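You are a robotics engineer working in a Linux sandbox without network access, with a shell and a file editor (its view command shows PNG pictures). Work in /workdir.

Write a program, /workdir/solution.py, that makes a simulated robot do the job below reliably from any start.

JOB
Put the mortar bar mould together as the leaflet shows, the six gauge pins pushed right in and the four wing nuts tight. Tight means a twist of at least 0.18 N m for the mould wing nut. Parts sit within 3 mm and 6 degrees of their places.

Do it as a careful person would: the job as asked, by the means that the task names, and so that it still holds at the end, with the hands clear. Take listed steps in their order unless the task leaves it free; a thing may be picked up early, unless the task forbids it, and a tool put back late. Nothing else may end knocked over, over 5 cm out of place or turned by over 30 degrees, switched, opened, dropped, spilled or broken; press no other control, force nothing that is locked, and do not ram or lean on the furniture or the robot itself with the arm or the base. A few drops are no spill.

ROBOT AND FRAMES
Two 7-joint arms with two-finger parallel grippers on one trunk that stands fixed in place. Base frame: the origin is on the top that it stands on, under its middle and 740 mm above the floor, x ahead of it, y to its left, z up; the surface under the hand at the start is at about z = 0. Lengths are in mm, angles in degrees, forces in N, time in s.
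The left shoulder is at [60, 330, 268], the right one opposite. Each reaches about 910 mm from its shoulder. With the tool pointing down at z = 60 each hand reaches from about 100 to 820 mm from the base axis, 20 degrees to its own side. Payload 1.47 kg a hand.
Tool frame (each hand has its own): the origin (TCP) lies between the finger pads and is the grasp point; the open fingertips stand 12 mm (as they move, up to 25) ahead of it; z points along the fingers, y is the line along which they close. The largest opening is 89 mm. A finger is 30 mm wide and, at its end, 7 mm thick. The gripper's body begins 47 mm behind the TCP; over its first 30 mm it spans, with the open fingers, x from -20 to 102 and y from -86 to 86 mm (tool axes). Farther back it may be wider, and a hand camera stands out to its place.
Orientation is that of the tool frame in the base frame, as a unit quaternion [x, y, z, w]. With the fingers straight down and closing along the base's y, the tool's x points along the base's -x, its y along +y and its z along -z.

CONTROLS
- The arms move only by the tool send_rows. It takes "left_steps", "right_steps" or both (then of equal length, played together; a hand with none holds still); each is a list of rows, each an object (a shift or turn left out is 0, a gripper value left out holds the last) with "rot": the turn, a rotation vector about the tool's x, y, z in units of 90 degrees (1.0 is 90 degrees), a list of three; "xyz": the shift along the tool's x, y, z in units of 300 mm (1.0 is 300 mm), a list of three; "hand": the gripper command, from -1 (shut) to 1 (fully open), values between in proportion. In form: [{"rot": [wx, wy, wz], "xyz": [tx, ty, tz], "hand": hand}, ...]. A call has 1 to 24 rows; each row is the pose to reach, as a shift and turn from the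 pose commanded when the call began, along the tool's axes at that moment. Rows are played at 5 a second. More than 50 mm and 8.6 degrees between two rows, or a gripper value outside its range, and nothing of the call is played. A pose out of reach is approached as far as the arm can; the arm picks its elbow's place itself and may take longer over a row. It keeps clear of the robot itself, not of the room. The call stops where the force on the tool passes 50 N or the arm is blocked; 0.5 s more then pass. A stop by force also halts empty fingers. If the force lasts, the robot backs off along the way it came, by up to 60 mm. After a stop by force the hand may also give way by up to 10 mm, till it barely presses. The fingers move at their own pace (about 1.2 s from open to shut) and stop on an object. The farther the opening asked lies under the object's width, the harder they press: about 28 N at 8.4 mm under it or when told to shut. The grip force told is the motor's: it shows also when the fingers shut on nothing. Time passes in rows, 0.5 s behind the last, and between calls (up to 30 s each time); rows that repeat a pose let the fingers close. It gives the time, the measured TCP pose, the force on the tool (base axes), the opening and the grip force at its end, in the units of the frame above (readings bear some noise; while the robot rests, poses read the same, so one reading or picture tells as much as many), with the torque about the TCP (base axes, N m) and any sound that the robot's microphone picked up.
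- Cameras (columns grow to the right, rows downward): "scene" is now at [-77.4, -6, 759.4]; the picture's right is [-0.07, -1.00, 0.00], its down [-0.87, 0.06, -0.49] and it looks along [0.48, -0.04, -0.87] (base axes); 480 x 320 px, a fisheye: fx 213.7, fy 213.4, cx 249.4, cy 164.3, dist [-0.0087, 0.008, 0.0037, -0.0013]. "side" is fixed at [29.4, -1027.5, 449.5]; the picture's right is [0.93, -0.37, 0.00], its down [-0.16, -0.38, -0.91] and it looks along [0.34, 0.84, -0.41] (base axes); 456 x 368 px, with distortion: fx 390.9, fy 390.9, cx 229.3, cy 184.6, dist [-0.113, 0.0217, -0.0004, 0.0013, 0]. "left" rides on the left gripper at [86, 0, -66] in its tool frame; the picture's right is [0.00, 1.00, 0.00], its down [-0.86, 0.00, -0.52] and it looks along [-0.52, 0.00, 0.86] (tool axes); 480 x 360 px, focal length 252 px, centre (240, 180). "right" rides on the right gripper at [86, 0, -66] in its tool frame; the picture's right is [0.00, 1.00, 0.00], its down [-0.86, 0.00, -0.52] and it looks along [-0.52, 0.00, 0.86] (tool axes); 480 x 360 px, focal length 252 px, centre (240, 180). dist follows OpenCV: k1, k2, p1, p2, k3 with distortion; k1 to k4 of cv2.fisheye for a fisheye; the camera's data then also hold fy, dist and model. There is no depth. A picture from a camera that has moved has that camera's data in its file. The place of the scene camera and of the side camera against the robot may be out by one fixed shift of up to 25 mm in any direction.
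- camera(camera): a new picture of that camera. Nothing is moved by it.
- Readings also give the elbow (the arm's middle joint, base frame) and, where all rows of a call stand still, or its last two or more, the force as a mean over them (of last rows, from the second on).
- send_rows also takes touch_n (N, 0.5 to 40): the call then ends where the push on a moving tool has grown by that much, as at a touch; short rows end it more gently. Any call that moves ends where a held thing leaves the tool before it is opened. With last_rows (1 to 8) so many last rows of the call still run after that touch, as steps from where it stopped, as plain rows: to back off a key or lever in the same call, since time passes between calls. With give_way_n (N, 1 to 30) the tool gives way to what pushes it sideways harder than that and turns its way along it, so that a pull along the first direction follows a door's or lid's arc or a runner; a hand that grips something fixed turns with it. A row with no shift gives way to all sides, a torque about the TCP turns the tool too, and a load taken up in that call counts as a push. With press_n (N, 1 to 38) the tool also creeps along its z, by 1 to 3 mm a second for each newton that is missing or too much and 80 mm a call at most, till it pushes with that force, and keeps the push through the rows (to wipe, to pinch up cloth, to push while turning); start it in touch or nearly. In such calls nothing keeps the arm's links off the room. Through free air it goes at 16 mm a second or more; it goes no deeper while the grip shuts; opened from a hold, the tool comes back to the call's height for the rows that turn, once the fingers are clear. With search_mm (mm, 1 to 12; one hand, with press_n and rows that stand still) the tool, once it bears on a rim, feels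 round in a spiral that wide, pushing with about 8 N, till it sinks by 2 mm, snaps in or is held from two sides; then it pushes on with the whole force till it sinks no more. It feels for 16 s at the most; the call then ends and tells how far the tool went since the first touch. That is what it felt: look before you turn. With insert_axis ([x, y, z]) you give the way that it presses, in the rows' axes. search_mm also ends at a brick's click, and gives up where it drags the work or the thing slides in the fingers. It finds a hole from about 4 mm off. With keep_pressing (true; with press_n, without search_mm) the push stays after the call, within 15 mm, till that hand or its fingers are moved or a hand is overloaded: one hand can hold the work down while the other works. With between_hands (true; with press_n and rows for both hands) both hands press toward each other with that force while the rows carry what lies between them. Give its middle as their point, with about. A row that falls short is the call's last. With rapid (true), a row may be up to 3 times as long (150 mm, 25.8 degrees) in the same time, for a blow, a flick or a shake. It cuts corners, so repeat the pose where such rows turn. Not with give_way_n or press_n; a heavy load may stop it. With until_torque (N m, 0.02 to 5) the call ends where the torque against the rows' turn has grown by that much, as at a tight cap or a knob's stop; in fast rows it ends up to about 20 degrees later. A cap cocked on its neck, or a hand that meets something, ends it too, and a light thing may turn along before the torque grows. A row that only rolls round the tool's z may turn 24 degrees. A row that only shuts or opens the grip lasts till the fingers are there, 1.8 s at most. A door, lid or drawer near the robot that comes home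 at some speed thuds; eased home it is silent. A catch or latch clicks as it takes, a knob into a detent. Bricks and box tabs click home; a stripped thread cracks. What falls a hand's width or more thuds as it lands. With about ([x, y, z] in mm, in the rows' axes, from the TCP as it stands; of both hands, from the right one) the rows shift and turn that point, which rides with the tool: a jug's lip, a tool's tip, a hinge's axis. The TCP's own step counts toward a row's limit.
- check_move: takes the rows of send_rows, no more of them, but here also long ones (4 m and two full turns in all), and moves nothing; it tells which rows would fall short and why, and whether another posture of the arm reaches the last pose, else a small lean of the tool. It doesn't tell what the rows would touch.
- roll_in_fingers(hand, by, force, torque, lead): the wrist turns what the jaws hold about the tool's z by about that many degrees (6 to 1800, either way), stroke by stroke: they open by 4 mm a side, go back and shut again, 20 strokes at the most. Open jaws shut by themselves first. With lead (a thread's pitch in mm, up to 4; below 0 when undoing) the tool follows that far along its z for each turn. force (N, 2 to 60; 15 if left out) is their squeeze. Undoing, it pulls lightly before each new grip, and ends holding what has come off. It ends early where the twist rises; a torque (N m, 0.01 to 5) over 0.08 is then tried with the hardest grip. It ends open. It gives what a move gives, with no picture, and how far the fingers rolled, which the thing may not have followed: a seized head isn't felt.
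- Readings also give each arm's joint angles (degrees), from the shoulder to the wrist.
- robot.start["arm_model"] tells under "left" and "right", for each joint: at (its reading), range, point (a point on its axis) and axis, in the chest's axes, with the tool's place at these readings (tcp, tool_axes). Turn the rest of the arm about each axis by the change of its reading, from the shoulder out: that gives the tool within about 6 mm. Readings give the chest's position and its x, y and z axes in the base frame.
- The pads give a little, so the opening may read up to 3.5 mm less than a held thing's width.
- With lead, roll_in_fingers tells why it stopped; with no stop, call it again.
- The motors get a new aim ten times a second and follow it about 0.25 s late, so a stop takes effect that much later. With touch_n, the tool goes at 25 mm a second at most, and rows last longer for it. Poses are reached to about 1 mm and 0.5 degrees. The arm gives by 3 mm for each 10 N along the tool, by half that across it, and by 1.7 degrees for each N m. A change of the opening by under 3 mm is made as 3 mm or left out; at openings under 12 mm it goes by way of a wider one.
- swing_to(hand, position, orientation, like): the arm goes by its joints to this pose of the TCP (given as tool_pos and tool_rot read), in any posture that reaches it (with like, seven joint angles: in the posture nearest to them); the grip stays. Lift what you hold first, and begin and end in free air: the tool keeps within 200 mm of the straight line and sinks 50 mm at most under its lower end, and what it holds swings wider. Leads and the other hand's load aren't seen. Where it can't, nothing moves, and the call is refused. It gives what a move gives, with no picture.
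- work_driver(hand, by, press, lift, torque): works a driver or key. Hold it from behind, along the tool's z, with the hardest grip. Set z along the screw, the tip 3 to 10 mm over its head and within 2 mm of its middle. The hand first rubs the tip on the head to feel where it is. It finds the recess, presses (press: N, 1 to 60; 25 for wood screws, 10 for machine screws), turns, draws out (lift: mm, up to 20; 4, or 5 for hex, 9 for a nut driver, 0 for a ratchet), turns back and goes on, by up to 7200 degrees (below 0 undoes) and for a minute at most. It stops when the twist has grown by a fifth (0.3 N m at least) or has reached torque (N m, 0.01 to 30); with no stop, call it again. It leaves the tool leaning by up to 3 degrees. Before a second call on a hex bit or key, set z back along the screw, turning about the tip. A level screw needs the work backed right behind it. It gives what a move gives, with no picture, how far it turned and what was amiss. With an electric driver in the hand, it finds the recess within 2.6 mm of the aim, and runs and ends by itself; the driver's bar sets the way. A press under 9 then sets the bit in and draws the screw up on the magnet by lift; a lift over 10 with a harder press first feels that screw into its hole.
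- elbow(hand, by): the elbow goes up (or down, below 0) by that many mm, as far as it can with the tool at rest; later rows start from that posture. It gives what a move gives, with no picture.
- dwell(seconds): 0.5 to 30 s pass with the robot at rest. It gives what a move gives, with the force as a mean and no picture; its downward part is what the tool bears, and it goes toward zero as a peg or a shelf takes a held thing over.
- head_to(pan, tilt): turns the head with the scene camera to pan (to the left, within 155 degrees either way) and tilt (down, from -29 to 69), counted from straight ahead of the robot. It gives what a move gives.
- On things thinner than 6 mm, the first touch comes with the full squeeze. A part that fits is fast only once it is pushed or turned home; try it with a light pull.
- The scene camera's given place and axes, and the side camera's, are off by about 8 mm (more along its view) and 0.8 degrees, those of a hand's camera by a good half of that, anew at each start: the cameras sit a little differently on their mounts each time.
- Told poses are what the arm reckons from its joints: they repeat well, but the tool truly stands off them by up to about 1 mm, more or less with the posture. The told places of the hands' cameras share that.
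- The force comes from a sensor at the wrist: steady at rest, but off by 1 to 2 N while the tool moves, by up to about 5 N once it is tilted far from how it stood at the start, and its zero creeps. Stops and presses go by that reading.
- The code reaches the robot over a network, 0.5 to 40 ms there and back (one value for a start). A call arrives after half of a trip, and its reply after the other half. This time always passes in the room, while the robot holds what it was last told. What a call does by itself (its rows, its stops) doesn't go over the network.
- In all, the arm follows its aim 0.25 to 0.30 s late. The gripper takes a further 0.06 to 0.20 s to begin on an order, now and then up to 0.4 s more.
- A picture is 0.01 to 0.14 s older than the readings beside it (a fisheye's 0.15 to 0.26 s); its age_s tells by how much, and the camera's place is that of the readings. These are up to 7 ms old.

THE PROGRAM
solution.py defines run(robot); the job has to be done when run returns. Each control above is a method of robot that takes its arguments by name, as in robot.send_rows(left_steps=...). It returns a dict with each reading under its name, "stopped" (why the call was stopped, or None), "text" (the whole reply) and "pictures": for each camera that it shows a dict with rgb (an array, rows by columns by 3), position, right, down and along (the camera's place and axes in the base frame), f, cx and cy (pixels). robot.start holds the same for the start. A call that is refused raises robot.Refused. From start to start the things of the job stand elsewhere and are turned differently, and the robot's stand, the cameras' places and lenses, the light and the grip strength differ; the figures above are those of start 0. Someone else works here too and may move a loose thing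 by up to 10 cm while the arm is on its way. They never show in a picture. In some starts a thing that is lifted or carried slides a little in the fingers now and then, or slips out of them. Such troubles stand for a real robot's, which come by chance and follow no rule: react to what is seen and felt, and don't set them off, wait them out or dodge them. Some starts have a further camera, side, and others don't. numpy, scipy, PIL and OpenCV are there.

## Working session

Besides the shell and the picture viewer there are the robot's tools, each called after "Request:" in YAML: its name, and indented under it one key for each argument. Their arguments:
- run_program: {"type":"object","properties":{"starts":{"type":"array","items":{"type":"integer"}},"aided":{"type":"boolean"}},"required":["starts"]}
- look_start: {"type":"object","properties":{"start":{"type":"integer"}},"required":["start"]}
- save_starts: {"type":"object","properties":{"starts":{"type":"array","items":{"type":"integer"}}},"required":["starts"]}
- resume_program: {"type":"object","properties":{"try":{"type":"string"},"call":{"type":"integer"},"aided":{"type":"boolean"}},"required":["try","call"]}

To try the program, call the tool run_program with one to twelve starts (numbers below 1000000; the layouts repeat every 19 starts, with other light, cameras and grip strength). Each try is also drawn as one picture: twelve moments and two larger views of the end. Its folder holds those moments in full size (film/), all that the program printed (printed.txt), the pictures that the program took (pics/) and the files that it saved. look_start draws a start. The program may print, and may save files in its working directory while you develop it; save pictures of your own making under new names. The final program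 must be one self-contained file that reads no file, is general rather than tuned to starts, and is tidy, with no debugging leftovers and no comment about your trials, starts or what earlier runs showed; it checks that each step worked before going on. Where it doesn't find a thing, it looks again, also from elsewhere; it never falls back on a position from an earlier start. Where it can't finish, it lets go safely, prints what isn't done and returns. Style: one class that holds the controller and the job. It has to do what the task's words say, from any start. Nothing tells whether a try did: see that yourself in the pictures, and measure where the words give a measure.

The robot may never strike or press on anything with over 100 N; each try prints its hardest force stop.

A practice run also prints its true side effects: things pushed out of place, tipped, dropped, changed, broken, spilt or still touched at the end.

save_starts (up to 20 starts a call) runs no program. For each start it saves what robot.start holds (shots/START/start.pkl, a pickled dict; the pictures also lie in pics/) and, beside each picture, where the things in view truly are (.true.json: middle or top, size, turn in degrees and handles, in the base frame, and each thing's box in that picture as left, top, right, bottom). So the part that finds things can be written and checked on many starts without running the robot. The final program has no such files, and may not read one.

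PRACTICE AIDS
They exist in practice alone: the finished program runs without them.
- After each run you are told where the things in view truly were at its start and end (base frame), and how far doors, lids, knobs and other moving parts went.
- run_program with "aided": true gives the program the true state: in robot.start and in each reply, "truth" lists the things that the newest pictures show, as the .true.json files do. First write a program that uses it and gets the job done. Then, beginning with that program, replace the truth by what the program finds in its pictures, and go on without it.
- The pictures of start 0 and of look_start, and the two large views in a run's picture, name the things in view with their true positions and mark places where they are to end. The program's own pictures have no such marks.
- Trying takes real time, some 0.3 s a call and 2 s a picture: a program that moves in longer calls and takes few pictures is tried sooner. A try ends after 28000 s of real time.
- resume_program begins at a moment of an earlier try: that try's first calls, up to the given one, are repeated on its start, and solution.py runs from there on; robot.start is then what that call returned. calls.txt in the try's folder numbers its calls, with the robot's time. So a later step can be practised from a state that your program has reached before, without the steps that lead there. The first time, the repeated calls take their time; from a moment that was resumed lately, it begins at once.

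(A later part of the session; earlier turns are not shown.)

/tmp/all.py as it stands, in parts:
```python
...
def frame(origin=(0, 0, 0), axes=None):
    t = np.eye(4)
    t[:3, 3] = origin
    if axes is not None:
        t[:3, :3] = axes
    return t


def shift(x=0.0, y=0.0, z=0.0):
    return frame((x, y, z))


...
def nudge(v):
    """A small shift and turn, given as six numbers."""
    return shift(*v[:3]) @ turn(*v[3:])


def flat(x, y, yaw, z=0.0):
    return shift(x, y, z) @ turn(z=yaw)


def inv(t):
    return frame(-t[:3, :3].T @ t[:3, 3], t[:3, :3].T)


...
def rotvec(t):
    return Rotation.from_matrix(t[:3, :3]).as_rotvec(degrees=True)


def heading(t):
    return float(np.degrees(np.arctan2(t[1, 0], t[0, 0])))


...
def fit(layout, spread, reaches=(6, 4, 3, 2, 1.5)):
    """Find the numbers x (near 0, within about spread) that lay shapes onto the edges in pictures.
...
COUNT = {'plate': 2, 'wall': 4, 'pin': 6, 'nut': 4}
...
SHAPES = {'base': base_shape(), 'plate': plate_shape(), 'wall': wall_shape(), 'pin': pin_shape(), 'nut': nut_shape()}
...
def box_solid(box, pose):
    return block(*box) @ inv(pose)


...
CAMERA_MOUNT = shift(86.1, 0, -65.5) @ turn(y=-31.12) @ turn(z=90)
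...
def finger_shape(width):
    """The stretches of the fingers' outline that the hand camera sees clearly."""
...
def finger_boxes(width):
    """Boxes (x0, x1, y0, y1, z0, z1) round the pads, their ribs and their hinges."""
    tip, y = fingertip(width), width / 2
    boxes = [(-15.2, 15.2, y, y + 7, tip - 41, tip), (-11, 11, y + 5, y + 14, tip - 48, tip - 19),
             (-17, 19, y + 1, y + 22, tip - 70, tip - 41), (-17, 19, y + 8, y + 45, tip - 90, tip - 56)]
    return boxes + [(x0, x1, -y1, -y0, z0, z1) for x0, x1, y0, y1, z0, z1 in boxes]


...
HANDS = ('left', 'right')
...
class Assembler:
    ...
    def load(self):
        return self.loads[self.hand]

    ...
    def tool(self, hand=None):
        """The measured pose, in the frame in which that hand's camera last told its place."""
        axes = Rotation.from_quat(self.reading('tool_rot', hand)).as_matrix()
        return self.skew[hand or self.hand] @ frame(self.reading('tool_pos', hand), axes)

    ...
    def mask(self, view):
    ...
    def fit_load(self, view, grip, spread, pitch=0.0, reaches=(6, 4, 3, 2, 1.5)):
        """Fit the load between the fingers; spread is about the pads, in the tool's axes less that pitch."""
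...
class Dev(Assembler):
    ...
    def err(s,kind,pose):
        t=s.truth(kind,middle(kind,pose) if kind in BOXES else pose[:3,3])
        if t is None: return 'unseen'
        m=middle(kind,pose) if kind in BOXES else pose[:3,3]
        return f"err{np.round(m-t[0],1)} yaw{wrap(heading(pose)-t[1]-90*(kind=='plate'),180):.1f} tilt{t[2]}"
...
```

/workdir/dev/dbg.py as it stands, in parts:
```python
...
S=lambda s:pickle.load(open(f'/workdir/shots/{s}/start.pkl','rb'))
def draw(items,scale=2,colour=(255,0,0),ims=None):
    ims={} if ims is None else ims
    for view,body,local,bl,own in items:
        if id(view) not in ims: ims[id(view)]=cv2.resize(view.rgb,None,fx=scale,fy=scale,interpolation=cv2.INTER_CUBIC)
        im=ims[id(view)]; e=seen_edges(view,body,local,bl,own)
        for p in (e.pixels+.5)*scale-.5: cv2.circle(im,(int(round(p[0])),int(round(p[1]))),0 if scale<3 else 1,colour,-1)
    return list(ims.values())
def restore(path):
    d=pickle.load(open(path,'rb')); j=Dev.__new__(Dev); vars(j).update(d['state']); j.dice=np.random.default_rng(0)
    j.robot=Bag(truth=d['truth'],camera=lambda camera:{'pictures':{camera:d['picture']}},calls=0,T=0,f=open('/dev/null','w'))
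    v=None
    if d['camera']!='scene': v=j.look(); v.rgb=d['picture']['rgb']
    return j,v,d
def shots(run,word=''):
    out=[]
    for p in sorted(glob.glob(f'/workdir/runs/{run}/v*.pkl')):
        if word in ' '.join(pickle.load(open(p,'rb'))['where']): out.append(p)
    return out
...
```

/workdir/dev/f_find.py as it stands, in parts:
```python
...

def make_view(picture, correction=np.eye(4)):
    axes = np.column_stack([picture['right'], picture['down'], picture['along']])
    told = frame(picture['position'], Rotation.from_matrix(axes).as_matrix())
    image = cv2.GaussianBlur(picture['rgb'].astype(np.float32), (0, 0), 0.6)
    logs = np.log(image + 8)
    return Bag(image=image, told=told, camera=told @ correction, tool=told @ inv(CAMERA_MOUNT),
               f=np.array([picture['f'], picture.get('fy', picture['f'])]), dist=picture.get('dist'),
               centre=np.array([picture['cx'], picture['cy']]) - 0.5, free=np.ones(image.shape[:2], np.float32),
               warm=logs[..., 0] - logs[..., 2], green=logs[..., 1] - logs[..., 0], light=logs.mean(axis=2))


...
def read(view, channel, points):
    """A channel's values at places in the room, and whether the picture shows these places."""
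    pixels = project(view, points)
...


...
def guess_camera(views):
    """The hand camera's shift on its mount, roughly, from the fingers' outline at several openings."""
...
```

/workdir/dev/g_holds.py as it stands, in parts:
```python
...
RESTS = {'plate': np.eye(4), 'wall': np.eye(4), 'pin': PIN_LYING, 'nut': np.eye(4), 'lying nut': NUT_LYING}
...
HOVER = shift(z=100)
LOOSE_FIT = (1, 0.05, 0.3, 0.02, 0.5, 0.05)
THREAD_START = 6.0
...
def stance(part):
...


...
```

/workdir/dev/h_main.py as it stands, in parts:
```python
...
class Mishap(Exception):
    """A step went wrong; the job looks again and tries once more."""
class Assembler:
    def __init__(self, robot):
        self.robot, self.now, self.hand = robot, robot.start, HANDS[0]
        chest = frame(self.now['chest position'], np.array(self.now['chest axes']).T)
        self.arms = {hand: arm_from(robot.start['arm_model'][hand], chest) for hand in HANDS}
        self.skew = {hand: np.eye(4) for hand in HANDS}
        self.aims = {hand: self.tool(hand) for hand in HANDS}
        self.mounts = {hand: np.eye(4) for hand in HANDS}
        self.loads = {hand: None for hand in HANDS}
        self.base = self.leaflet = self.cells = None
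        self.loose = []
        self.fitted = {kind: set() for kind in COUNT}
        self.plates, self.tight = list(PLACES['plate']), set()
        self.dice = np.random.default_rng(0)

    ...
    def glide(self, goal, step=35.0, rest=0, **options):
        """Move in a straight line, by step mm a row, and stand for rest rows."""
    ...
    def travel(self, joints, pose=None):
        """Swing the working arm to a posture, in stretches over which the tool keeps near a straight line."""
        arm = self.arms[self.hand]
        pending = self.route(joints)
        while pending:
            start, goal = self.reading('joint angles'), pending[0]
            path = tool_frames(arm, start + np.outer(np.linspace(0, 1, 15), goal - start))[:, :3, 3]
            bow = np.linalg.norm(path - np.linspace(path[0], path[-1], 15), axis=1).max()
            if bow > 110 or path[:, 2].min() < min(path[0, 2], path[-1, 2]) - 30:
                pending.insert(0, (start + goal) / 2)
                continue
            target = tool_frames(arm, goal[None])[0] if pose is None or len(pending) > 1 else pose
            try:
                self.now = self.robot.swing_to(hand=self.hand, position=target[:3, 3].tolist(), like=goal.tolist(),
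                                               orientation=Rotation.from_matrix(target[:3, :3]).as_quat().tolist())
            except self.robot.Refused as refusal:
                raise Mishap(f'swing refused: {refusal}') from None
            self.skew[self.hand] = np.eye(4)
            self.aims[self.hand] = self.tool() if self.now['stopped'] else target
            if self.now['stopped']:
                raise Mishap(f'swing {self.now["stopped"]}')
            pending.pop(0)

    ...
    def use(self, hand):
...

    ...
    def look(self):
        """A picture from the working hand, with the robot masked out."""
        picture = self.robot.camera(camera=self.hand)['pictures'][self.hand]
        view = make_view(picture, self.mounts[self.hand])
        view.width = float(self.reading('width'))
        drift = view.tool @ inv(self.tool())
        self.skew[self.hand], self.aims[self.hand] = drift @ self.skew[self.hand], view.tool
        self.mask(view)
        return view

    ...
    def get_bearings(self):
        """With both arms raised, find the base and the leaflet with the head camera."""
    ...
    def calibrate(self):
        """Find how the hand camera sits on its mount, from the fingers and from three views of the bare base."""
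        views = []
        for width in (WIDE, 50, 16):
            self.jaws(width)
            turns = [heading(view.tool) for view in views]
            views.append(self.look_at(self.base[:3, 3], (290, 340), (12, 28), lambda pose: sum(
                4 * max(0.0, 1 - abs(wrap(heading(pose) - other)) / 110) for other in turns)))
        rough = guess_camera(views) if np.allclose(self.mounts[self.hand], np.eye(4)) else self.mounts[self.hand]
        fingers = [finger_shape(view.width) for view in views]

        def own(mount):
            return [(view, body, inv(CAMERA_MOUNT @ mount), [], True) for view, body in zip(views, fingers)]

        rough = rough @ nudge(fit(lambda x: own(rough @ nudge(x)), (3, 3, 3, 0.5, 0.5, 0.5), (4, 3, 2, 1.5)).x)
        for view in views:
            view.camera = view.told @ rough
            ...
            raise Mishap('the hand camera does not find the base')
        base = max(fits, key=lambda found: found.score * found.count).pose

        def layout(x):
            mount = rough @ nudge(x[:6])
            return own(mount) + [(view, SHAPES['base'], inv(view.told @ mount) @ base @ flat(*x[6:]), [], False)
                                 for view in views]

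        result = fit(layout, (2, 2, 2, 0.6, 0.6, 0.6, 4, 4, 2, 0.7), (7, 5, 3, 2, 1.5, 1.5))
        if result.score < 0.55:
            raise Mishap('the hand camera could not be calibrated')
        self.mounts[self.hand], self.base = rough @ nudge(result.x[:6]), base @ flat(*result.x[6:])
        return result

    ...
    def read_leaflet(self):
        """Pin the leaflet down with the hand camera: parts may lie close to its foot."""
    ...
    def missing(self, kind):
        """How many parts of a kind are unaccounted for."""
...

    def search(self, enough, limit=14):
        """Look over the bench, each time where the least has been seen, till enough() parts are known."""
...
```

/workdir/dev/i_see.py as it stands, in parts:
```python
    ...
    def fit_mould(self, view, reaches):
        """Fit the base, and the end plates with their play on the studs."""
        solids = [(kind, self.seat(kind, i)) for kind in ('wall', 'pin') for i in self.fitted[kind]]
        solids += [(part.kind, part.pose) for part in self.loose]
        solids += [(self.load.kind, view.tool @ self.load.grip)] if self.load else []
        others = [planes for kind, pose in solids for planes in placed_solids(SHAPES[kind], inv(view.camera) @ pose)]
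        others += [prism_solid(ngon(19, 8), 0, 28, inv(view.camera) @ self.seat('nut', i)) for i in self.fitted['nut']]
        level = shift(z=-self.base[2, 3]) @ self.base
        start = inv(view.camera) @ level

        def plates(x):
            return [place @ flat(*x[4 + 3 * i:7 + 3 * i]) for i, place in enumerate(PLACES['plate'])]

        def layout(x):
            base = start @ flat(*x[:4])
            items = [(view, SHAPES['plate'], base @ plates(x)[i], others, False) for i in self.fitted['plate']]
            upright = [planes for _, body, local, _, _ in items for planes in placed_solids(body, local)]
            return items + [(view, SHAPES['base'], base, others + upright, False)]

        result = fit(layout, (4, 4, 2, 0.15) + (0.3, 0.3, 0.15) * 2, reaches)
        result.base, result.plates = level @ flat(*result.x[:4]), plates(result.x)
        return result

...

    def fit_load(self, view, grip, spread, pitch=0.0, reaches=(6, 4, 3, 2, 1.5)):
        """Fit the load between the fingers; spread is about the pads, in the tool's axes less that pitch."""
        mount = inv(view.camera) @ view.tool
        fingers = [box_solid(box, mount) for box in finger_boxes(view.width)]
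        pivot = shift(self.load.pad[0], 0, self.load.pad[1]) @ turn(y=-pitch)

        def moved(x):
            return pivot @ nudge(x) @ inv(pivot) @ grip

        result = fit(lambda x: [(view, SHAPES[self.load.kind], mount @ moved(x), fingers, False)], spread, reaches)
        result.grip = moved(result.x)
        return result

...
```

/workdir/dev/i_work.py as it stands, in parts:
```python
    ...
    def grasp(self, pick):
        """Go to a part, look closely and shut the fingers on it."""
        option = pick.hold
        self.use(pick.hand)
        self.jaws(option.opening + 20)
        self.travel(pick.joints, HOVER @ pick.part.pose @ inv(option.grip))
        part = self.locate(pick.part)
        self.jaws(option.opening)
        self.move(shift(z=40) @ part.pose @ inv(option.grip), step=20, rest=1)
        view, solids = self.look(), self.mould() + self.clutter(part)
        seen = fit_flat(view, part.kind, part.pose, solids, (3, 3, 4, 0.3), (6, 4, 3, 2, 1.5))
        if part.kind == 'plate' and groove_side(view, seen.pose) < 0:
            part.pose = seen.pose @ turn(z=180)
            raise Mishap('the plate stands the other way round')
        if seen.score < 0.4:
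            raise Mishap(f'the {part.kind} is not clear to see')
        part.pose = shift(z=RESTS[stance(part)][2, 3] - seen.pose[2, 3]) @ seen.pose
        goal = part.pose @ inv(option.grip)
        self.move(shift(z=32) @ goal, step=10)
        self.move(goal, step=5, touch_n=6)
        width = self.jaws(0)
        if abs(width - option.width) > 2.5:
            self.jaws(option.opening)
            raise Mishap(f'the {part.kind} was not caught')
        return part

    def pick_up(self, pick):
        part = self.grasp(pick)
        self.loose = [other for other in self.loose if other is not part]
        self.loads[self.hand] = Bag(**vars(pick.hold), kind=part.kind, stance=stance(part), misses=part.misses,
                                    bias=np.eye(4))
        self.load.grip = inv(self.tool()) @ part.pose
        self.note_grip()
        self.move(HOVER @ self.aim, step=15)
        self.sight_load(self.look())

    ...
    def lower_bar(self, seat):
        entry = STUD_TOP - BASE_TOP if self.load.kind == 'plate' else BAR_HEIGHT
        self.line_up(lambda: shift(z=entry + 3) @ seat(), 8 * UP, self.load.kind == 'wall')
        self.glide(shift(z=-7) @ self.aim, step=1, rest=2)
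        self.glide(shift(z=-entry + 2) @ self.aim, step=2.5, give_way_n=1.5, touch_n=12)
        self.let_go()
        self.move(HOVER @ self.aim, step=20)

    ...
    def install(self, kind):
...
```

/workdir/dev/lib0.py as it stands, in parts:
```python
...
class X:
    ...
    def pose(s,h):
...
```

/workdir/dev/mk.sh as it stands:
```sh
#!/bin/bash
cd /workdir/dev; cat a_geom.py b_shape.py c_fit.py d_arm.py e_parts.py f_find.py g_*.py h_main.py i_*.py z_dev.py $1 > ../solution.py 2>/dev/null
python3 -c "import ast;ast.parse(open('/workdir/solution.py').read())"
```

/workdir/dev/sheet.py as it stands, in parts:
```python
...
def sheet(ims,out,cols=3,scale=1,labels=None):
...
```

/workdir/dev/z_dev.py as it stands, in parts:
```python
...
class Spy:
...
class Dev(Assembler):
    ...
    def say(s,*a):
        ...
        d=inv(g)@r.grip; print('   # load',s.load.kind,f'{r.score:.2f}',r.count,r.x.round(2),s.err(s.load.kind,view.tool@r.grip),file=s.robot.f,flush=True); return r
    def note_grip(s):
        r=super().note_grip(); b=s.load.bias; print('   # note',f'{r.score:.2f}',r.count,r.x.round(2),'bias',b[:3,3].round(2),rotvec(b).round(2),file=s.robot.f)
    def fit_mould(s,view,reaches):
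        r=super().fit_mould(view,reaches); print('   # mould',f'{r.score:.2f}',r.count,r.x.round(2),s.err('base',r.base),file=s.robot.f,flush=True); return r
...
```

View /workdir/pics/s.png

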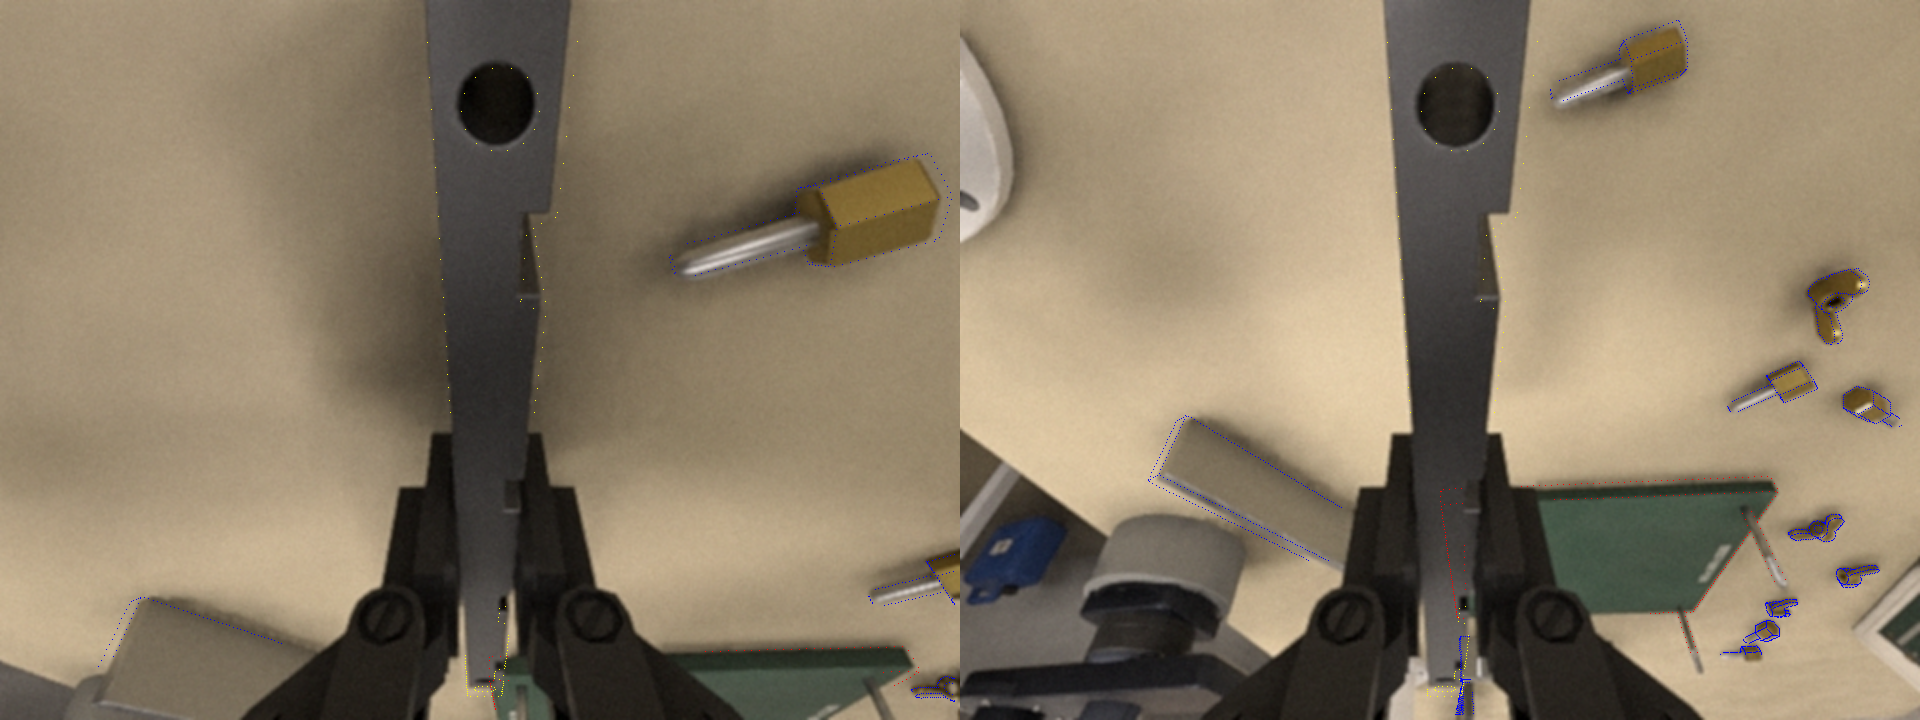

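```bash
cd /workdir/dev; cat > t7.py <<'E'
from dbg import *
for run in sys.argv[1:]:
  for p in shots(run):
    j,v,d=restore(p)
    if not j.load or v is None: continue
    print(p[-20:],d['where'][-2:],j.load.kind,j.load.pitch,j.hand, 'mount',j.mounts[j.hand][:3,3],rotvec(j.mounts[j.hand]))
    for sp,re in (((1,0.05,0.3,0.02,0.5,0.05),(6,4,3,2,1.5)),((1,0.4,0.5,0.3,0.5,0.3),(8,6,4,3,2,1.5)),((2,0.4,0.001,0.3,0.001,0.3),(8,6,4,3,2,1.5))):
        r=j.fit_load(v,j.load.grip,sp,j.load.pitch,re); print('   ',round(r.score,2),r.count,r.x,r.doubt, j.err(j.load.kind,v.tool@r.grip))
E
python3 t7.py 014_start0 011_start0 2>&1 | head -70; ls /workdir/runs
```

```text
/014_start0/v004.pkl ['note_grip', 'note_grip'] plate -12 right mount [-1.46 -2.76 -4.49] [-0.28 -0.    0.2 ]
    0.39 144 [ 0.21 -0.02  0.08 -0.   -0.35 -0.04] [0.19 0.04 0.24 0.02 0.19 0.04] err[ 0.1 -0.9  0.3] yaw-0.2 tilt0
    0.71 141 [ 0.2  -0.06  1.73  0.06  0.26 -0.19] [0.17 0.09 0.23 0.29 0.15 0.05] err[ 0.1 -0.8 -1.3] yaw-0.1 tilt0
    0.44 141 [ 0.34 -0.16  0.   -0.07  0.   -0.36] [0.09 0.1  0.   0.26 0.   0.06] err[ 0.  -0.7  0.4] yaw0.1 tilt0
/014_start0/v005.pkl ['install', 'pick_up'] plate -12 right mount [-1.46 -2.76 -4.49] [-0.28 -0.    0.2 ]
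    0.38 129 [ 0.32 -0.01 -0.01 -0.   -0.06 -0.02] [0.23 0.04 0.25 0.02 0.19 0.04] err[ 0.5 -0.6  0.1] yaw-0.1 tilt0
    0.53 129 [ 0.08 -0.41  1.03  0.04 -0.17 -0.05] [0.19 0.11 0.31 0.27 0.2  0.07] err[ 0.1 -0.7 -1. ] yaw-0.1 tilt0
    0.39 130 [ 0.41 -0.53  0.    0.01 -0.   -0.06] [0.11 0.11 0.   0.27 0.   0.08] err[ 0.  -0.4  0.1] yaw-0.1 tilt0
Traceback (most recent call last):
  File "/workdir/dev/t7.py", line 6, in <module>
    print(p[-20:],d['where'][-2:],j.load.kind,j.load.pitch,j.hand, 'mount',j.mounts[j.hand][:3,3],rotvec(j.mounts[j.hand]))
                                              ^^^^^^^^^^^^
AttributeError: 'types.SimpleNamespace' object has no attribute 'pitch'
002_start0
003_start0
004_start0
005_start0
006_start0
007_start0
008_start0
009_start0
009_start11
009_start5
010_start0
011_start0
012_start0
013_start0
014_start0
```

```bash
cd /workdir/dev; cat > t7.py <<'E'
from dbg import *
ims=[]
j,v,d=restore('/workdir/runs/014_start0/v004.pkl')
print([ (t['centre'],t['yaw'],t['size']) for t in d['truth'] if t['name']=='end plate'], v.tool)
r=j.fit_load(v,j.load.grip,(1,0.4,3,0.3,1,0.3),j.load.pitch,(8,6,4,3,2,1.5)); print(r.score,r.x,r.doubt)
C=inv(v.camera)
im=draw([(v,SHAPES['plate'],C@v.tool@r.grip,[],False)],5,(255,255,0))[0]
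im=np.clip(im.astype(float)*1.6,0,255).astype(np.uint8)
sheet([im[0:900,950:1550],im[900:1800,950:1550]],'/workdir/pics/s.png',2,1)
E
python3 t7.py
```

```text
[([260.0, 227.0, 20.0], -12.0, [12.0, 200.0, 40.0]), ([135.0, -508.0, 20.0], 166.0, [12.0, 200.0, 40.0])] [[  0.2    0.98  -0.05 260.54]
 [  0.96  -0.21  -0.21 228.34]
 [ -0.21  -0.    -0.98  39.46]
 [  0.     0.     0.     1.  ]]
0.8661244809796738 [-0.4  -0.07  2.68  0.05 -0.12 -0.18] [0.19 0.09 0.22 0.28 0.13 0.04]
```

View /workdir/pics/s.png

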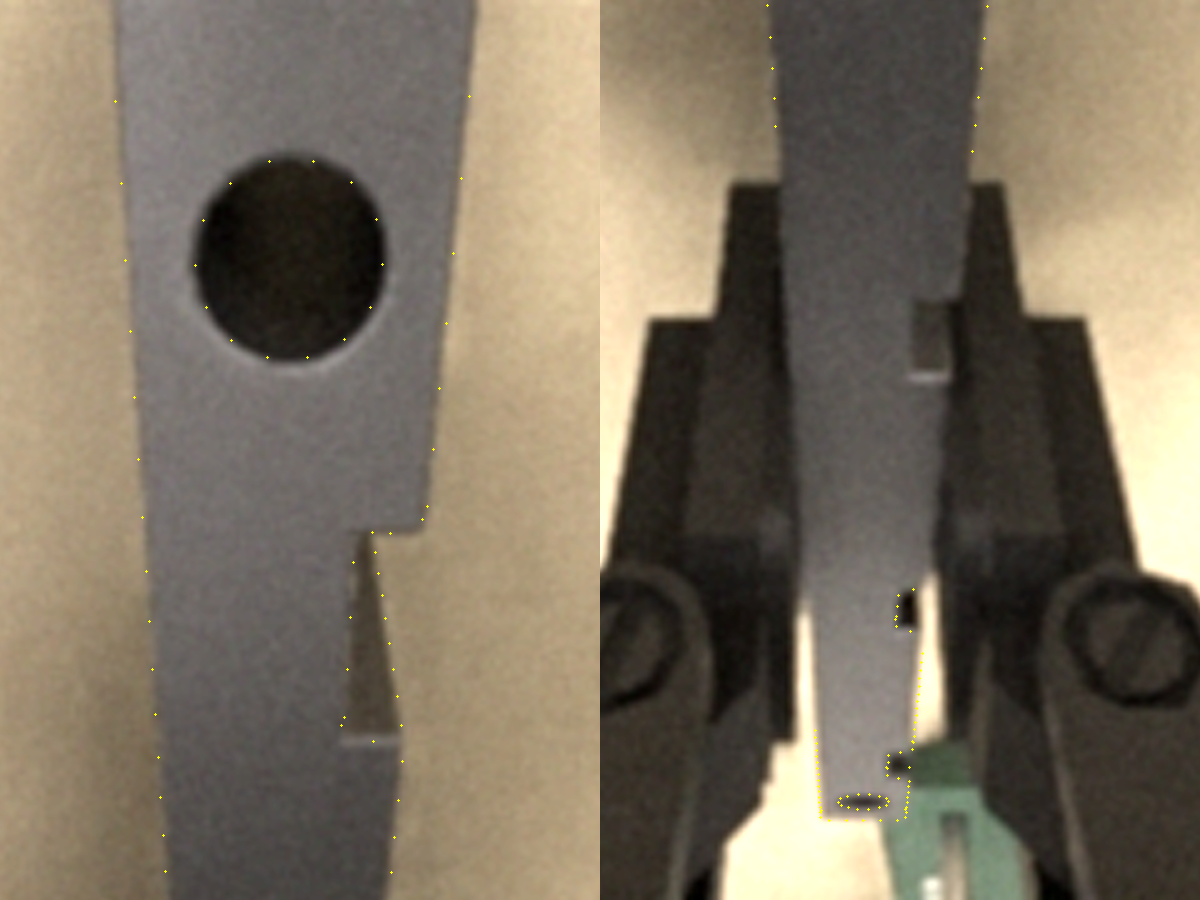

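```bash
cd /workdir/dev; cat > t7.py <<'E'
from dbg import *
for s in range(6):
    st=S(s); print(s,[(h,st['pictures'][h]['f'],st['pictures'][h]['cx'],st['pictures'][h]['cy'],st['pictures'][h]['rgb'].shape,[k for k in st['pictures'][h] if k not in('rgb','position','right','down','along','f','cx','cy')]) for h in HANDS])
E
python3 t7.py; grep camera /workdir/runs/010_start0/trace.txt | head -30;  grep camera /workdir/runs/011_start0/trace.txt | head -40
```

```text
0 [('left', 251.9, 240.0, 180.0, (360, 480, 3), ['age_s']), ('right', 251.9, 240.0, 180.0, (360, 480, 3), ['age_s'])]
1 [('left', 251.9, 240.0, 180.0, (360, 480, 3), ['age_s']), ('right', 251.9, 240.0, 180.0, (360, 480, 3), ['age_s'])]
2 [('left', 251.9, 240.0, 180.0, (360, 480, 3), ['age_s']), ('right', 251.9, 240.0, 180.0, (360, 480, 3), ['age_s'])]
3 [('left', 251.9, 240.0, 180.0, (360, 480, 3), ['age_s']), ('right', 251.9, 240.0, 180.0, (360, 480, 3), ['age_s'])]
4 [('left', 251.9, 240.0, 180.0, (360, 480, 3), ['age_s']), ('right', 251.9, 240.0, 180.0, (360, 480, 3), ['age_s'])]
5 [('left', 251.9, 240.0, 180.0, (360, 480, 3), ['age_s']), ('right', 251.9, 240.0, 180.0, (360, 480, 3), ['age_s'])]
5 camera scene v001 ['run', 'get_bearings', 'head_view']
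8 camera scene v002 ['run', 'get_bearings', 'head_view']
11 camera right v003 ['run', 'calibrate', 'look_at']
15 camera right v004 ['run', 'calibrate', 'look_at']
19 camera right v005 ['run', 'calibrate', 'look_at']
24 camera left v006 ['run', 'calibrate', 'look_at']
28 camera left v007 ['run', 'calibrate', 'look_at']
32 camera left v008 ['run', 'calibrate', 'look_at']
35 camera left v009 ['run', 'read_leaflet', 'look_at']
38 camera left v010 ['_run_code', 'run', 'search']
40 camera left v011 ['_run_code', 'run', 'search']
42 camera left v012 ['_run_code', 'run', 'search']
44 camera left v013 ['_run_code', 'run', 'search']
47 camera left v014 ['_run_code', 'run', 'search']
49 camera left v015 ['_run_code', 'run', 'search']
55 camera right v016 ['pick_up', 'grasp', 'locate']
1 camera left v001 ['_run_module_as_main', '_run_code', 'run']
7 camera right v002 ['pick_up', 'grasp', 'locate']
10 camera right v003 ['install', 'pick_up', 'grasp']
15 camera right v004 ['run', 'install', 'pick_up']
17 camera right v005 ['run', 'install', 'deliver']
19 camera right v006 ['deliver', 'lower_bar', 'line_up']
21 camera right v007 ['deliver', 'lower_bar', 'line_up']
23 camera right v008 ['deliver', 'lower_bar', 'line_up']
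32 camera right v009 ['pick_up', 'grasp', 'locate']
35 camera right v010 ['install', 'pick_up', 'grasp']
40 camera right v011 ['run', 'install', 'pick_up']
42 camera right v012 ['run', 'install', 'deliver']
44 camera right v013 ['deliver', 'lower_bar', 'line_up']
46 camera right v014 ['deliver', 'lower_bar', 'line_up']
48 camera right v015 ['deliver', 'lower_bar', 'line_up']
56 camera right v016 ['pick_up', 'grasp', 'locate']
59 camera right v017 ['install', 'pick_up', 'grasp']
64 camera right v018 ['run', 'install', 'pick_up']
66 camera right v019 ['run', 'install', 'deliver']
```

```bash
cd /workdir/dev; cat > t7.py <<'E'
from dbg import *
R=lambda r,n: restore(f'/workdir/runs/{r}_start0/v{n:03d}.pkl')
j,v,d=R('014',4); M=j.mounts['right']; base=j.base
print('base',base[:3,3],heading(base),[(t['centre'],t['yaw']) for t in R('010',3)[2]['truth'] if 'base' in t['name']])
bv=[R('010',n)[1] for n in (3,4,5)]
pv=[R('014',n)[1] for n in (2,3,4)]
for w in bv+pv: w.camera=w.told@M; print(w.camera[:3,3],w.width)
pl=v.tool@j.load.grip; pl=flat(pl[0,3],pl[1,3],heading(pl))
for w in bv: j.mask(w)
def run(name,fs,usef,usep,useb=1,zs=0.001):
    def layout(x):
        m=M@nudge(x[:6]); S=np.diag([1+x[6]/100,1+x[6]/100,1,1]); L=[]
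        if usef: L+=[(w,finger_shape(w.width),S@inv(CAMERA_MOUNT@m),[],True) for w in bv]
        if useb: L+=[(w,SHAPES['base'],S@inv(w.told@m)@base@flat(*x[7:11]),[],False) for w in bv]
        if usep: L+=[(w,SHAPES['plate'],S@inv(w.told@m)@pl@flat(*x[11:15]),[],False) for w in pv[:usep]]
        return L
    r=fit(layout,(3,3,3,1,1,1,fs,3,3,1,zs,3,3,1,zs),(8,6,4,3,2,1.5,1.5))
    print(name,round(r.score,2),r.count,'mount',r.x[:6],'f%',r.x[6].round(2),'base',r.x[7:11],'plate',r.x[11:],'\n     doubt',r.doubt[:7])
run('fingers+base',.001,1,0,1,.7)
run('fingers only',.001,1,0,0)
run('base only',.001,0,0,1)
run('plate only',.001,0,2,0,2)
run('plate only z0',.001,0,2,0)
run('base+plate',.001,0,2,1,.7)
run('base+plate f',3,0,2,1,.7)
run('all f',3,1,2,1,.7)
E
python3 t7.py
```

```text
base [312.45 -80.61  -0.49] 82.06826193044076 [([313.0, -81.0, 33.0], 82.0)]
[330.97 -88.48 342.83] 88.8
[358.39 -37.17 337.82] 50.0
[ 305.77 -134.18  337.72] 16.0
[280.03 331.57 186.3 ] 56.0
[282.26 331.08 125.27] 36.0
[280.74 329.38  86.78] 12.0
fingers+base 0.94 1304 mount [-0.01 -0.01 -0.   -0.    0.   -0.  ] f% -0.0 base [-1.54 -0.27 -0.04 -1.38] plate [0. 0. 0. 0.] 
     doubt [0.17 0.11 0.1  0.02 0.04 0.09 0.  ]
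fingers only 0.98 416 mount [ 0.21  0.79 -0.25  0.42 -0.08  0.04] f% 0.0 base [0. 0. 0. 0.] plate [0. 0. 0. 0.] 
     doubt [0.5  0.77 0.32 0.41 0.21 0.1  0.  ]
base only 0.93 881 mount [-0.46 -1.34 -1.79 -0.28  0.11 -0.18] f% -0.0 base [-1.57 -0.45  0.17  0.  ] plate [0. 0. 0. 0.] 
     doubt [0.87 0.82 0.2  0.13 0.19 0.56 0.  ]
plate only 0.93 473 mount [-0.24  1.12 -1.55  0.02  0.13  0.2 ] f% -0.0 base [0. 0. 0. 0.] plate [ 0.14  0.22 -0.01 -0.88] 
     doubt [2.21 1.96 1.92 0.19 0.46 0.5  0.  ]
plate only z0 0.93 473 mount [-0.23  1.64 -2.12 -0.01  0.13  0.19] f% -0.0 base [0. 0. 0. 0.] plate [ 0.15  0.22 -0.01 -0.  ] 
     doubt [2.21 1.63 1.53 0.19 0.46 0.49 0.  ]
base+plate 0.93 1355 mount [-0.67 -0.36 -2.42 -0.15  0.07  0.26] f% 0.0 base [-1.69 -0.42 -0.28  0.72] plate [-1.41 -0.38 -0.1  -0.57] 
     doubt [0.82 0.66 0.44 0.1  0.16 0.21 0.  ]
base+plate f 0.93 1355 mount [-0.69 -0.38 -2.54 -0.15  0.07  0.26] f% 0.04 base [-1.69 -0.42 -0.27  0.71] plate [-1.47 -0.4  -0.1  -0.55] 
     doubt [0.82 0.66 1.2  0.1  0.16 0.21 0.43]
all f 0.93 1779 mount [ 0.16 -0.25  1.37 -0.12 -0.04  0.11] f% -1.11 base [-1.63 -0.4  -0.15  0.56] plate [ 0.46  0.14 -0.1  -1.78] 
     doubt [0.16 0.13 0.34 0.04 0.04 0.08 0.25]
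```

```bash
cd /workdir/dev; cat > t7.py <<'E'
from dbg import *
for run in ('009_start0','009_start5','009_start11'):
    P=shots(run,'calibrate'); last=restore(shots(run)[-1])[0]
    for k in (0,3):
        js=[restore(p) for p in P[k:k+3]]; h=js[0][0].hand; M=last.mounts[h]; bv=[a[1] for a in js]; base=flat(last.base[0,3],last.base[1,3],heading(last.base))
        for w,a in zip(bv,js): w.camera=w.told@M; a[0].mask(w)
        def layout(x):
            m=M@nudge(x[:6]); L=[(w,finger_shape(w.width),inv(CAMERA_MOUNT@m),[],True) for w in bv]
            return L+[(w,SHAPES['base'],inv(w.told@m)@base@flat(*x[6:10]),[],False) for w in bv]
        r=fit(layout,(3,3,3,1,1,1,3,3,1,3),(8,6,4,3,2,1.5,1.5))
        t=[(t['centre'],t['yaw']) for t in js[0][2]['truth'] if 'base' in t['name']]
        print(run,h,round(r.score,2),'mount',(M@nudge(r.x[:6]))[:3,3],rotvec(M@nudge(r.x[:6])),'base',(base@flat(*r.x[6:]))[:3,3],t)
E
python3 t7.py; cat e2.py | head -40
```

```text
009_start0 right 0.94 mount [-1.36 -2.71 -4.48] [-0.25 -0.04  0.22] base [312.44 -82.03  -1.99] [([313.0, -81.0, 33.0], 82.0)]
009_start0 left 0.94 mount [ 8.44 -5.69  1.79] [-0.09  0.06  0.01] base [312.43 -80.62  -0.68] [([313.0, -81.0, 33.0], 82.0)]
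009_start5 right 0.96 mount [-0.33 -3.89 -9.85] [ 0.47  0.11 -0.24] base [287.54 238.76  -0.18] [([287.0, 239.0, 33.0], -161.0)]
009_start5 left 0.97 mount [ 2.64  3.47 -5.42] [-0.09  0.08 -0.24] base [286.81 239.19  -0.42] [([287.0, 239.0, 33.0], -161.0)]
009_start11 right 0.94 mount [-3.07 -2.91  1.38] [-0.25  0.29 -0.2 ] base [ 371.96 -219.35   -1.19] [([373.0, -220.0, 33.0], -55.0)]
009_start11 left 0.94 mount [-3.29  0.87  1.27] [-0.05 -0.13  0.31] base [ 371.85 -219.55   -0.45] [([373.0, -220.0, 33.0], -55.0)]
def run(robot):
    x=X(robot); T=time.time()
    x.move('right',[300,-450,300])
    h='left'
    x.move(h,[380,280,100])
    for d in [(0,0,0),(0,0,0),(.3,0,0),(.3,0,0),(.3,0,0),(-.3,0,0),(-.3,0,0),(-.3,0,0),(0,.5,0),(0,.5,0),(0,-1,0),(0,0,.5),(0,0,.5),(0,0,-1),(3,0,0),(-3,0,0),(10,0,0),(-10,0,0),(0,0,30),(0,0,-30),(0,0,30),(0,0,-30)]:
        p0,R0=x.pose(h); o=x.rows(h,[(p0+np.array(d),R0)]); p1,R1=x.pose(h)
        print('small',d,np.round(p1-p0,1),np.round(Rot.from_matrix(R1@R0.T).as_rotvec(degrees=True),2),o['t'],round(time.time()-T,1))
    o=x.note(robot.dwell(seconds=2)); print(o['left_tool_pos'],p1)
    x.move(h,[420,330,50],down(180))
    for w in (89,60,40,25,14,0):
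        x.grip(h,w); x.pic(h,'fing%d'%w)
        o=x.move(h,[420,330,5],step=3,touch_n=3); print('touch',w,o['left_width'],o['left_tool_pos'],o['left_ft_force'],o['stopped'],o['t'],round(time.time()-T,1))
        x.move(h,[420,330,50])
    x.grip(h,89)
    x.move(h,[350,0,200])
    c=np.array([313,-81,10.])
    for yaw,pitch,d in [(180,0,200),(135,10,170),(90,20,200),(45,0,150),(0,0,200),(0,0,120),(-45,20,200),(-90,0,170),(-90,-15,250)]:
        R=down(yaw,pitch); look=R@np.array([-.52,0,.856]); cam=c-look*(d+90); p=cam-R@CAM
        az=np.degrees(np.arctan2(p[1]-330,p[0]-60)); j7=(az-yaw+180)%360-180
        if x.swing(h,p,R,like=[-az,10,0,100,0,90,-j7]): x.pic(h,'cal')
        print(x.last['t'],round(time.time()-T,1))
    x.move(h,[300,330,300])
    p=robot.camera(camera='scene')
    x.note(robot.head_to(pan=0,tilt=69)); x.pic('scene','scene')
    x.note(robot.head_to(pan=60,tilt=50)); x.pic('scene','scene')
```

```bash
cd /workdir/dev; python3 - <<'E'
import re
def sub(f,a,b,n=1):
    s=open(f).read(); assert s.count(a)>=1,(f,a); open(f,'w').write(s.replace(a,b) if n==0 else s.replace(a,b,n))
sub('f_find.py',"""def make_view(picture, correction=np.eye(4)):
    axes = np.column_stack([picture['right'], picture['down'], picture['along']])
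    told = frame(picture['position'], Rotation.from_matrix(axes).as_matrix())""","""def make_view(picture, correction=np.eye(4), offset=np.eye(4)):
    axes = np.column_stack([picture['right'], picture['down'], picture['along']])
    told = offset @ frame(picture['position'], Rotation.from_matrix(axes).as_matrix())""")
sub('h_main.py',"""        self.skew = {hand: np.eye(4) for hand in HANDS}
""","""        self.offsets = {hand: np.eye(4) for hand in HANDS}
        self.skew = dict(self.offsets)
""")
sub('h_main.py',"""            try:
                self.now = self.robot.swing_to(hand=self.hand, position=target[:3, 3].tolist(), like=goal.tolist(),
                                               orientation=Rotation.from_matrix(target[:3, :3]).as_quat().tolist())""","""            told = inv(self.offsets[self.hand]) @ target
            try:
                self.now = self.robot.swing_to(hand=self.hand, position=told[:3, 3].tolist(), like=goal.tolist(),
                                               orientation=Rotation.from_matrix(told[:3, :3]).as_quat().tolist())""")
sub('h_main.py',"            self.skew[self.hand] = np.eye(4)\n","            self.skew[self.hand] = self.offsets[self.hand]\n")
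sub('h_main.py',"make_view(picture, self.mounts[self.hand])","make_view(picture, self.mounts[self.hand], self.offsets[self.hand])")
sub('h_main.py',"(2, 2, 2, 0.6, 0.6, 0.6, 4, 4, 2, 0.7)","(2, 2, 2, 0.6, 0.6, 0.6, 4, 4, 2, 2)")
sub('h_main.py',"""        self.mounts[self.hand], self.base = rough @ nudge(result.x[:6]), base @ flat(*result.x[6:])
""","""        base = base @ flat(*result.x[6:])
        self.mounts[self.hand], self.offsets[self.hand] = rough @ nudge(result.x[:6]), shift(z=-base[2, 3])
        self.base = self.offsets[self.hand] @ base
""")
sub('h_main.py','"""Find how the hand camera sits on its mount, from the fingers and from three views of the bare base."""','"""From the fingers and three views of the bare base: how the camera sits, and how high the arm truly is."""')
sub('h_main.py',"rough = guess_camera(views) if np.allclose(self.mounts[self.hand], np.eye(4)) else self.mounts[self.hand]","rough = guess_camera(views)")
sub('h_main.py',"self.base = self.leaflet = self.cells = None","self.base = self.leaflet = None\n        self.base_lost = False")
s=open('i_see.py').read()
s=s[:s.index("    def fit_load")]+'''    def fit_load(self, view, grip, reaches):
        """Fit the load between the fingers: it can slide on the pads and swivel about them."""
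        mount = inv(view.camera) @ view.tool
        fingers = [box_solid(box, mount) for box in finger_boxes(view.width)]
        pivot = shift(self.load.pad[0], 0, self.load.pad[1])

        def moved(x):
            return pivot @ nudge(x) @ inv(pivot) @ grip

        result = fit(lambda x: [(view, SHAPES[self.load.kind], mount @ moved(x), fingers, False)],
                     PLAY[self.load.kind], reaches)
        result.grip = moved(result.x)
        return result

    def sight_load(self, view):
        """Find how the load sits between the fingers now."""
        load = self.load
        result = self.fit_load(view, load.grip, (9, 6, 4, 3, 2, 1.5))
        if result.score < 0.5:
            raise Mishap(f'the {load.kind} is not seen between the fingers')
        load.grip = result.grip
        return result
'''
s=s.replace("(4, 4, 2, 0.15) + (0.3","(4, 4, 2, 0.4) + (0.3")
open('i_see.py','w').write(s)
sub('g_holds.py',"LOOSE_FIT = (1, 0.05, 0.3, 0.02, 0.5, 0.05)","PLAY = {'plate': (2, 0.3, 1, 0.1, 1, 0.2), 'wall': (2, 0.3, 1, 0.1, 1, 0.2),\n        'pin': (1, 0.3, 0.4, 8, 2, 1), 'nut': (1, 0.3, 0.4, 1, 3, 3)}")
sub('i_work.py',"""misses=part.misses,
                                    bias=np.eye(4))""","misses=part.misses)")
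sub('i_work.py',"        self.note_grip()\n","")
sub('i_work.py',"        part.pose = shift(z=RESTS[stance(part)][2, 3] - seen.pose[2, 3]) @ seen.pose\n","        part.pose = seen.pose\n")
s=open('z_dev.py').read()
a=s.index("    def note_grip"); b=s.index("    def fit_mould")
open('z_dev.py','w').write(s[:a]+s[b:])
sub('i_work.py',"""        self.glide(shift(z=-entry + 2) @ self.aim, step=2.5, give_way_n=1.5, touch_n=12)
""","""        self.glide(shift(z=-entry + 2) @ self.aim, step=2.5, give_way_n=1, touch_n=12)
        self.sight_load(self.look())
""")
E
cat > r2.py <<'E'
def run(robot):
    spy=Spy(robot); j=Dev(spy); spy.job=j
    j.get_bearings()
    for hand in HANDS[::-1]:
        j.use(hand); j.calibrate(); j.say(j.offsets[hand][2,3])
    j.read_leaflet(); j.say('leaflet',j.leaflet[:3,3],heading(j.leaflet))
    j.search(lambda: all(j.missing(k)<=0 for k in COUNT)); j.say('missing',{k:j.missing(k) for k in COUNT},spy.n)
    for k in ('plate','wall'): j.install(k); j.say('done',k)
E
./mk.sh r2.py
```

```text
(no output)
```

Request:
run_program:
  starts: [0]
  aided: true

```text
start 0: the program crashed; ended at 129 s after 97 calls; force stops 0; side effects: bar end1 is still touched; picture: runs/015_start0/film.png
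truly, at the start (base frame, mm): mould base middle [313.0, -81.0, 33.0], turned 82.0 degrees; end plate middle [260.0, 227.0, 20.0], turned -12.0 degrees; gauge pin middle [326.0, 273.0, 7.0], turned -171.0 degrees; gauge pin middle [471.0, 72.0, 7.0], turned -44.0 degrees; gauge pin middle [408.0, 101.0, 7.0], turned -147.0 degrees; mould wall middle [123.0, 64.0, 20.0], turned 114.0 degrees; mould wall middle [579.0, 220.0, 20.0], turned 80.0 degrees; end plate middle [135.0, -508.0, 20.0], turned 166.0 degrees; gauge pin middle [295.0, -392.0, 7.0], turned 110.0 degrees; gauge pin middle [484.0, -285.0, 7.0], turned -114.0 degrees; gauge pin middle [476.0, -349.0, 7.0], turned 177.0 degrees; mould wall middle [325.0, -512.0, 20.0], turned 71.0 degrees; mould wall middle [258.0, -277.0, 20.0], turned -16.0 degrees; mould wing nut middle [478.0, -64.0, 6.0], turned -139.0 degrees; mould wing nut middle [421.0, 162.0, 11.0], turned -93.0 degrees; mould wing nut middle [489.0, -218.0, 6.0], turned 91.0 degrees
truly, at the end (base frame, mm): mould base middle [313.0, -81.0, 33.0], turned 82.0 degrees; end plate middle [326.0, 10.0, 81.0], turned -98.0 degrees; gauge pin middle [326.0, 273.0, 7.0], turned -171.0 degrees; gauge pin middle [471.0, 72.0, 7.0], turned -44.0 degrees; gauge pin middle [408.0, 101.0, 7.0], turned -147.0 degrees; mould wall middle [123.0, 64.0, 20.0], turned 114.0 degrees; mould wall middle [579.0, 220.0, 20.0], turned 80.0 degrees; end plate middle [273.0, -139.0, 107.0], turned 82.0 degrees; gauge pin middle [295.0, -392.0, 7.0], turned 110.0 degrees; gauge pin middle [484.0, -285.0, 7.0], turned -114.0 degrees; gauge pin middle [476.0, -349.0, 7.0], turned 177.0 degrees; mould wall middle [325.0, -512.0, 20.0], turned 71.0 degrees; mould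 wall middle [258.0, -277.0, 20.0], turned -16.0 degrees; mould wing nut middle [478.0, -64.0, 6.0], turned -139.0 degrees; mould wing nut middle [489.0, -218.0, 6.0], turned 91.0 degrees; mould wing nut middle [532.0, -156.0, 6.0], turned 75.0 degrees
[19 t=25.5 real=19] 2.101692464110086
[32 t=45.2 real=33] 0.7497019047305984
[35 t=48.5 real=36] leaflet [578.52 -95.25  -0.8 ] 0.07993177198397401
[49 t=72.9 real=58] missing {'plate': 0, 'wall': 0, 'pin': 0, 'nut': 0} 15
Traceback (most recent call last):
  File "solution.py", line 1781, in run
    for k in ('plate','wall'): j.install(k); j.say('done',k)
                               ~~~~~~~~~^^^
  File "solution.py", line 1718, in install
    self.deliver()
    ~~~~~~~~~~~~^^
  File "solution.py", line 1684, in deliver
    self.sight_mould(view)
    ~~~~~~~~~~~~~~~~^^^^^^
  File "solution.py", line 1537, in sight_mould
    raise Mishap('the base is not where it was')
<run_path>.Mishap: the base is not where it was
```

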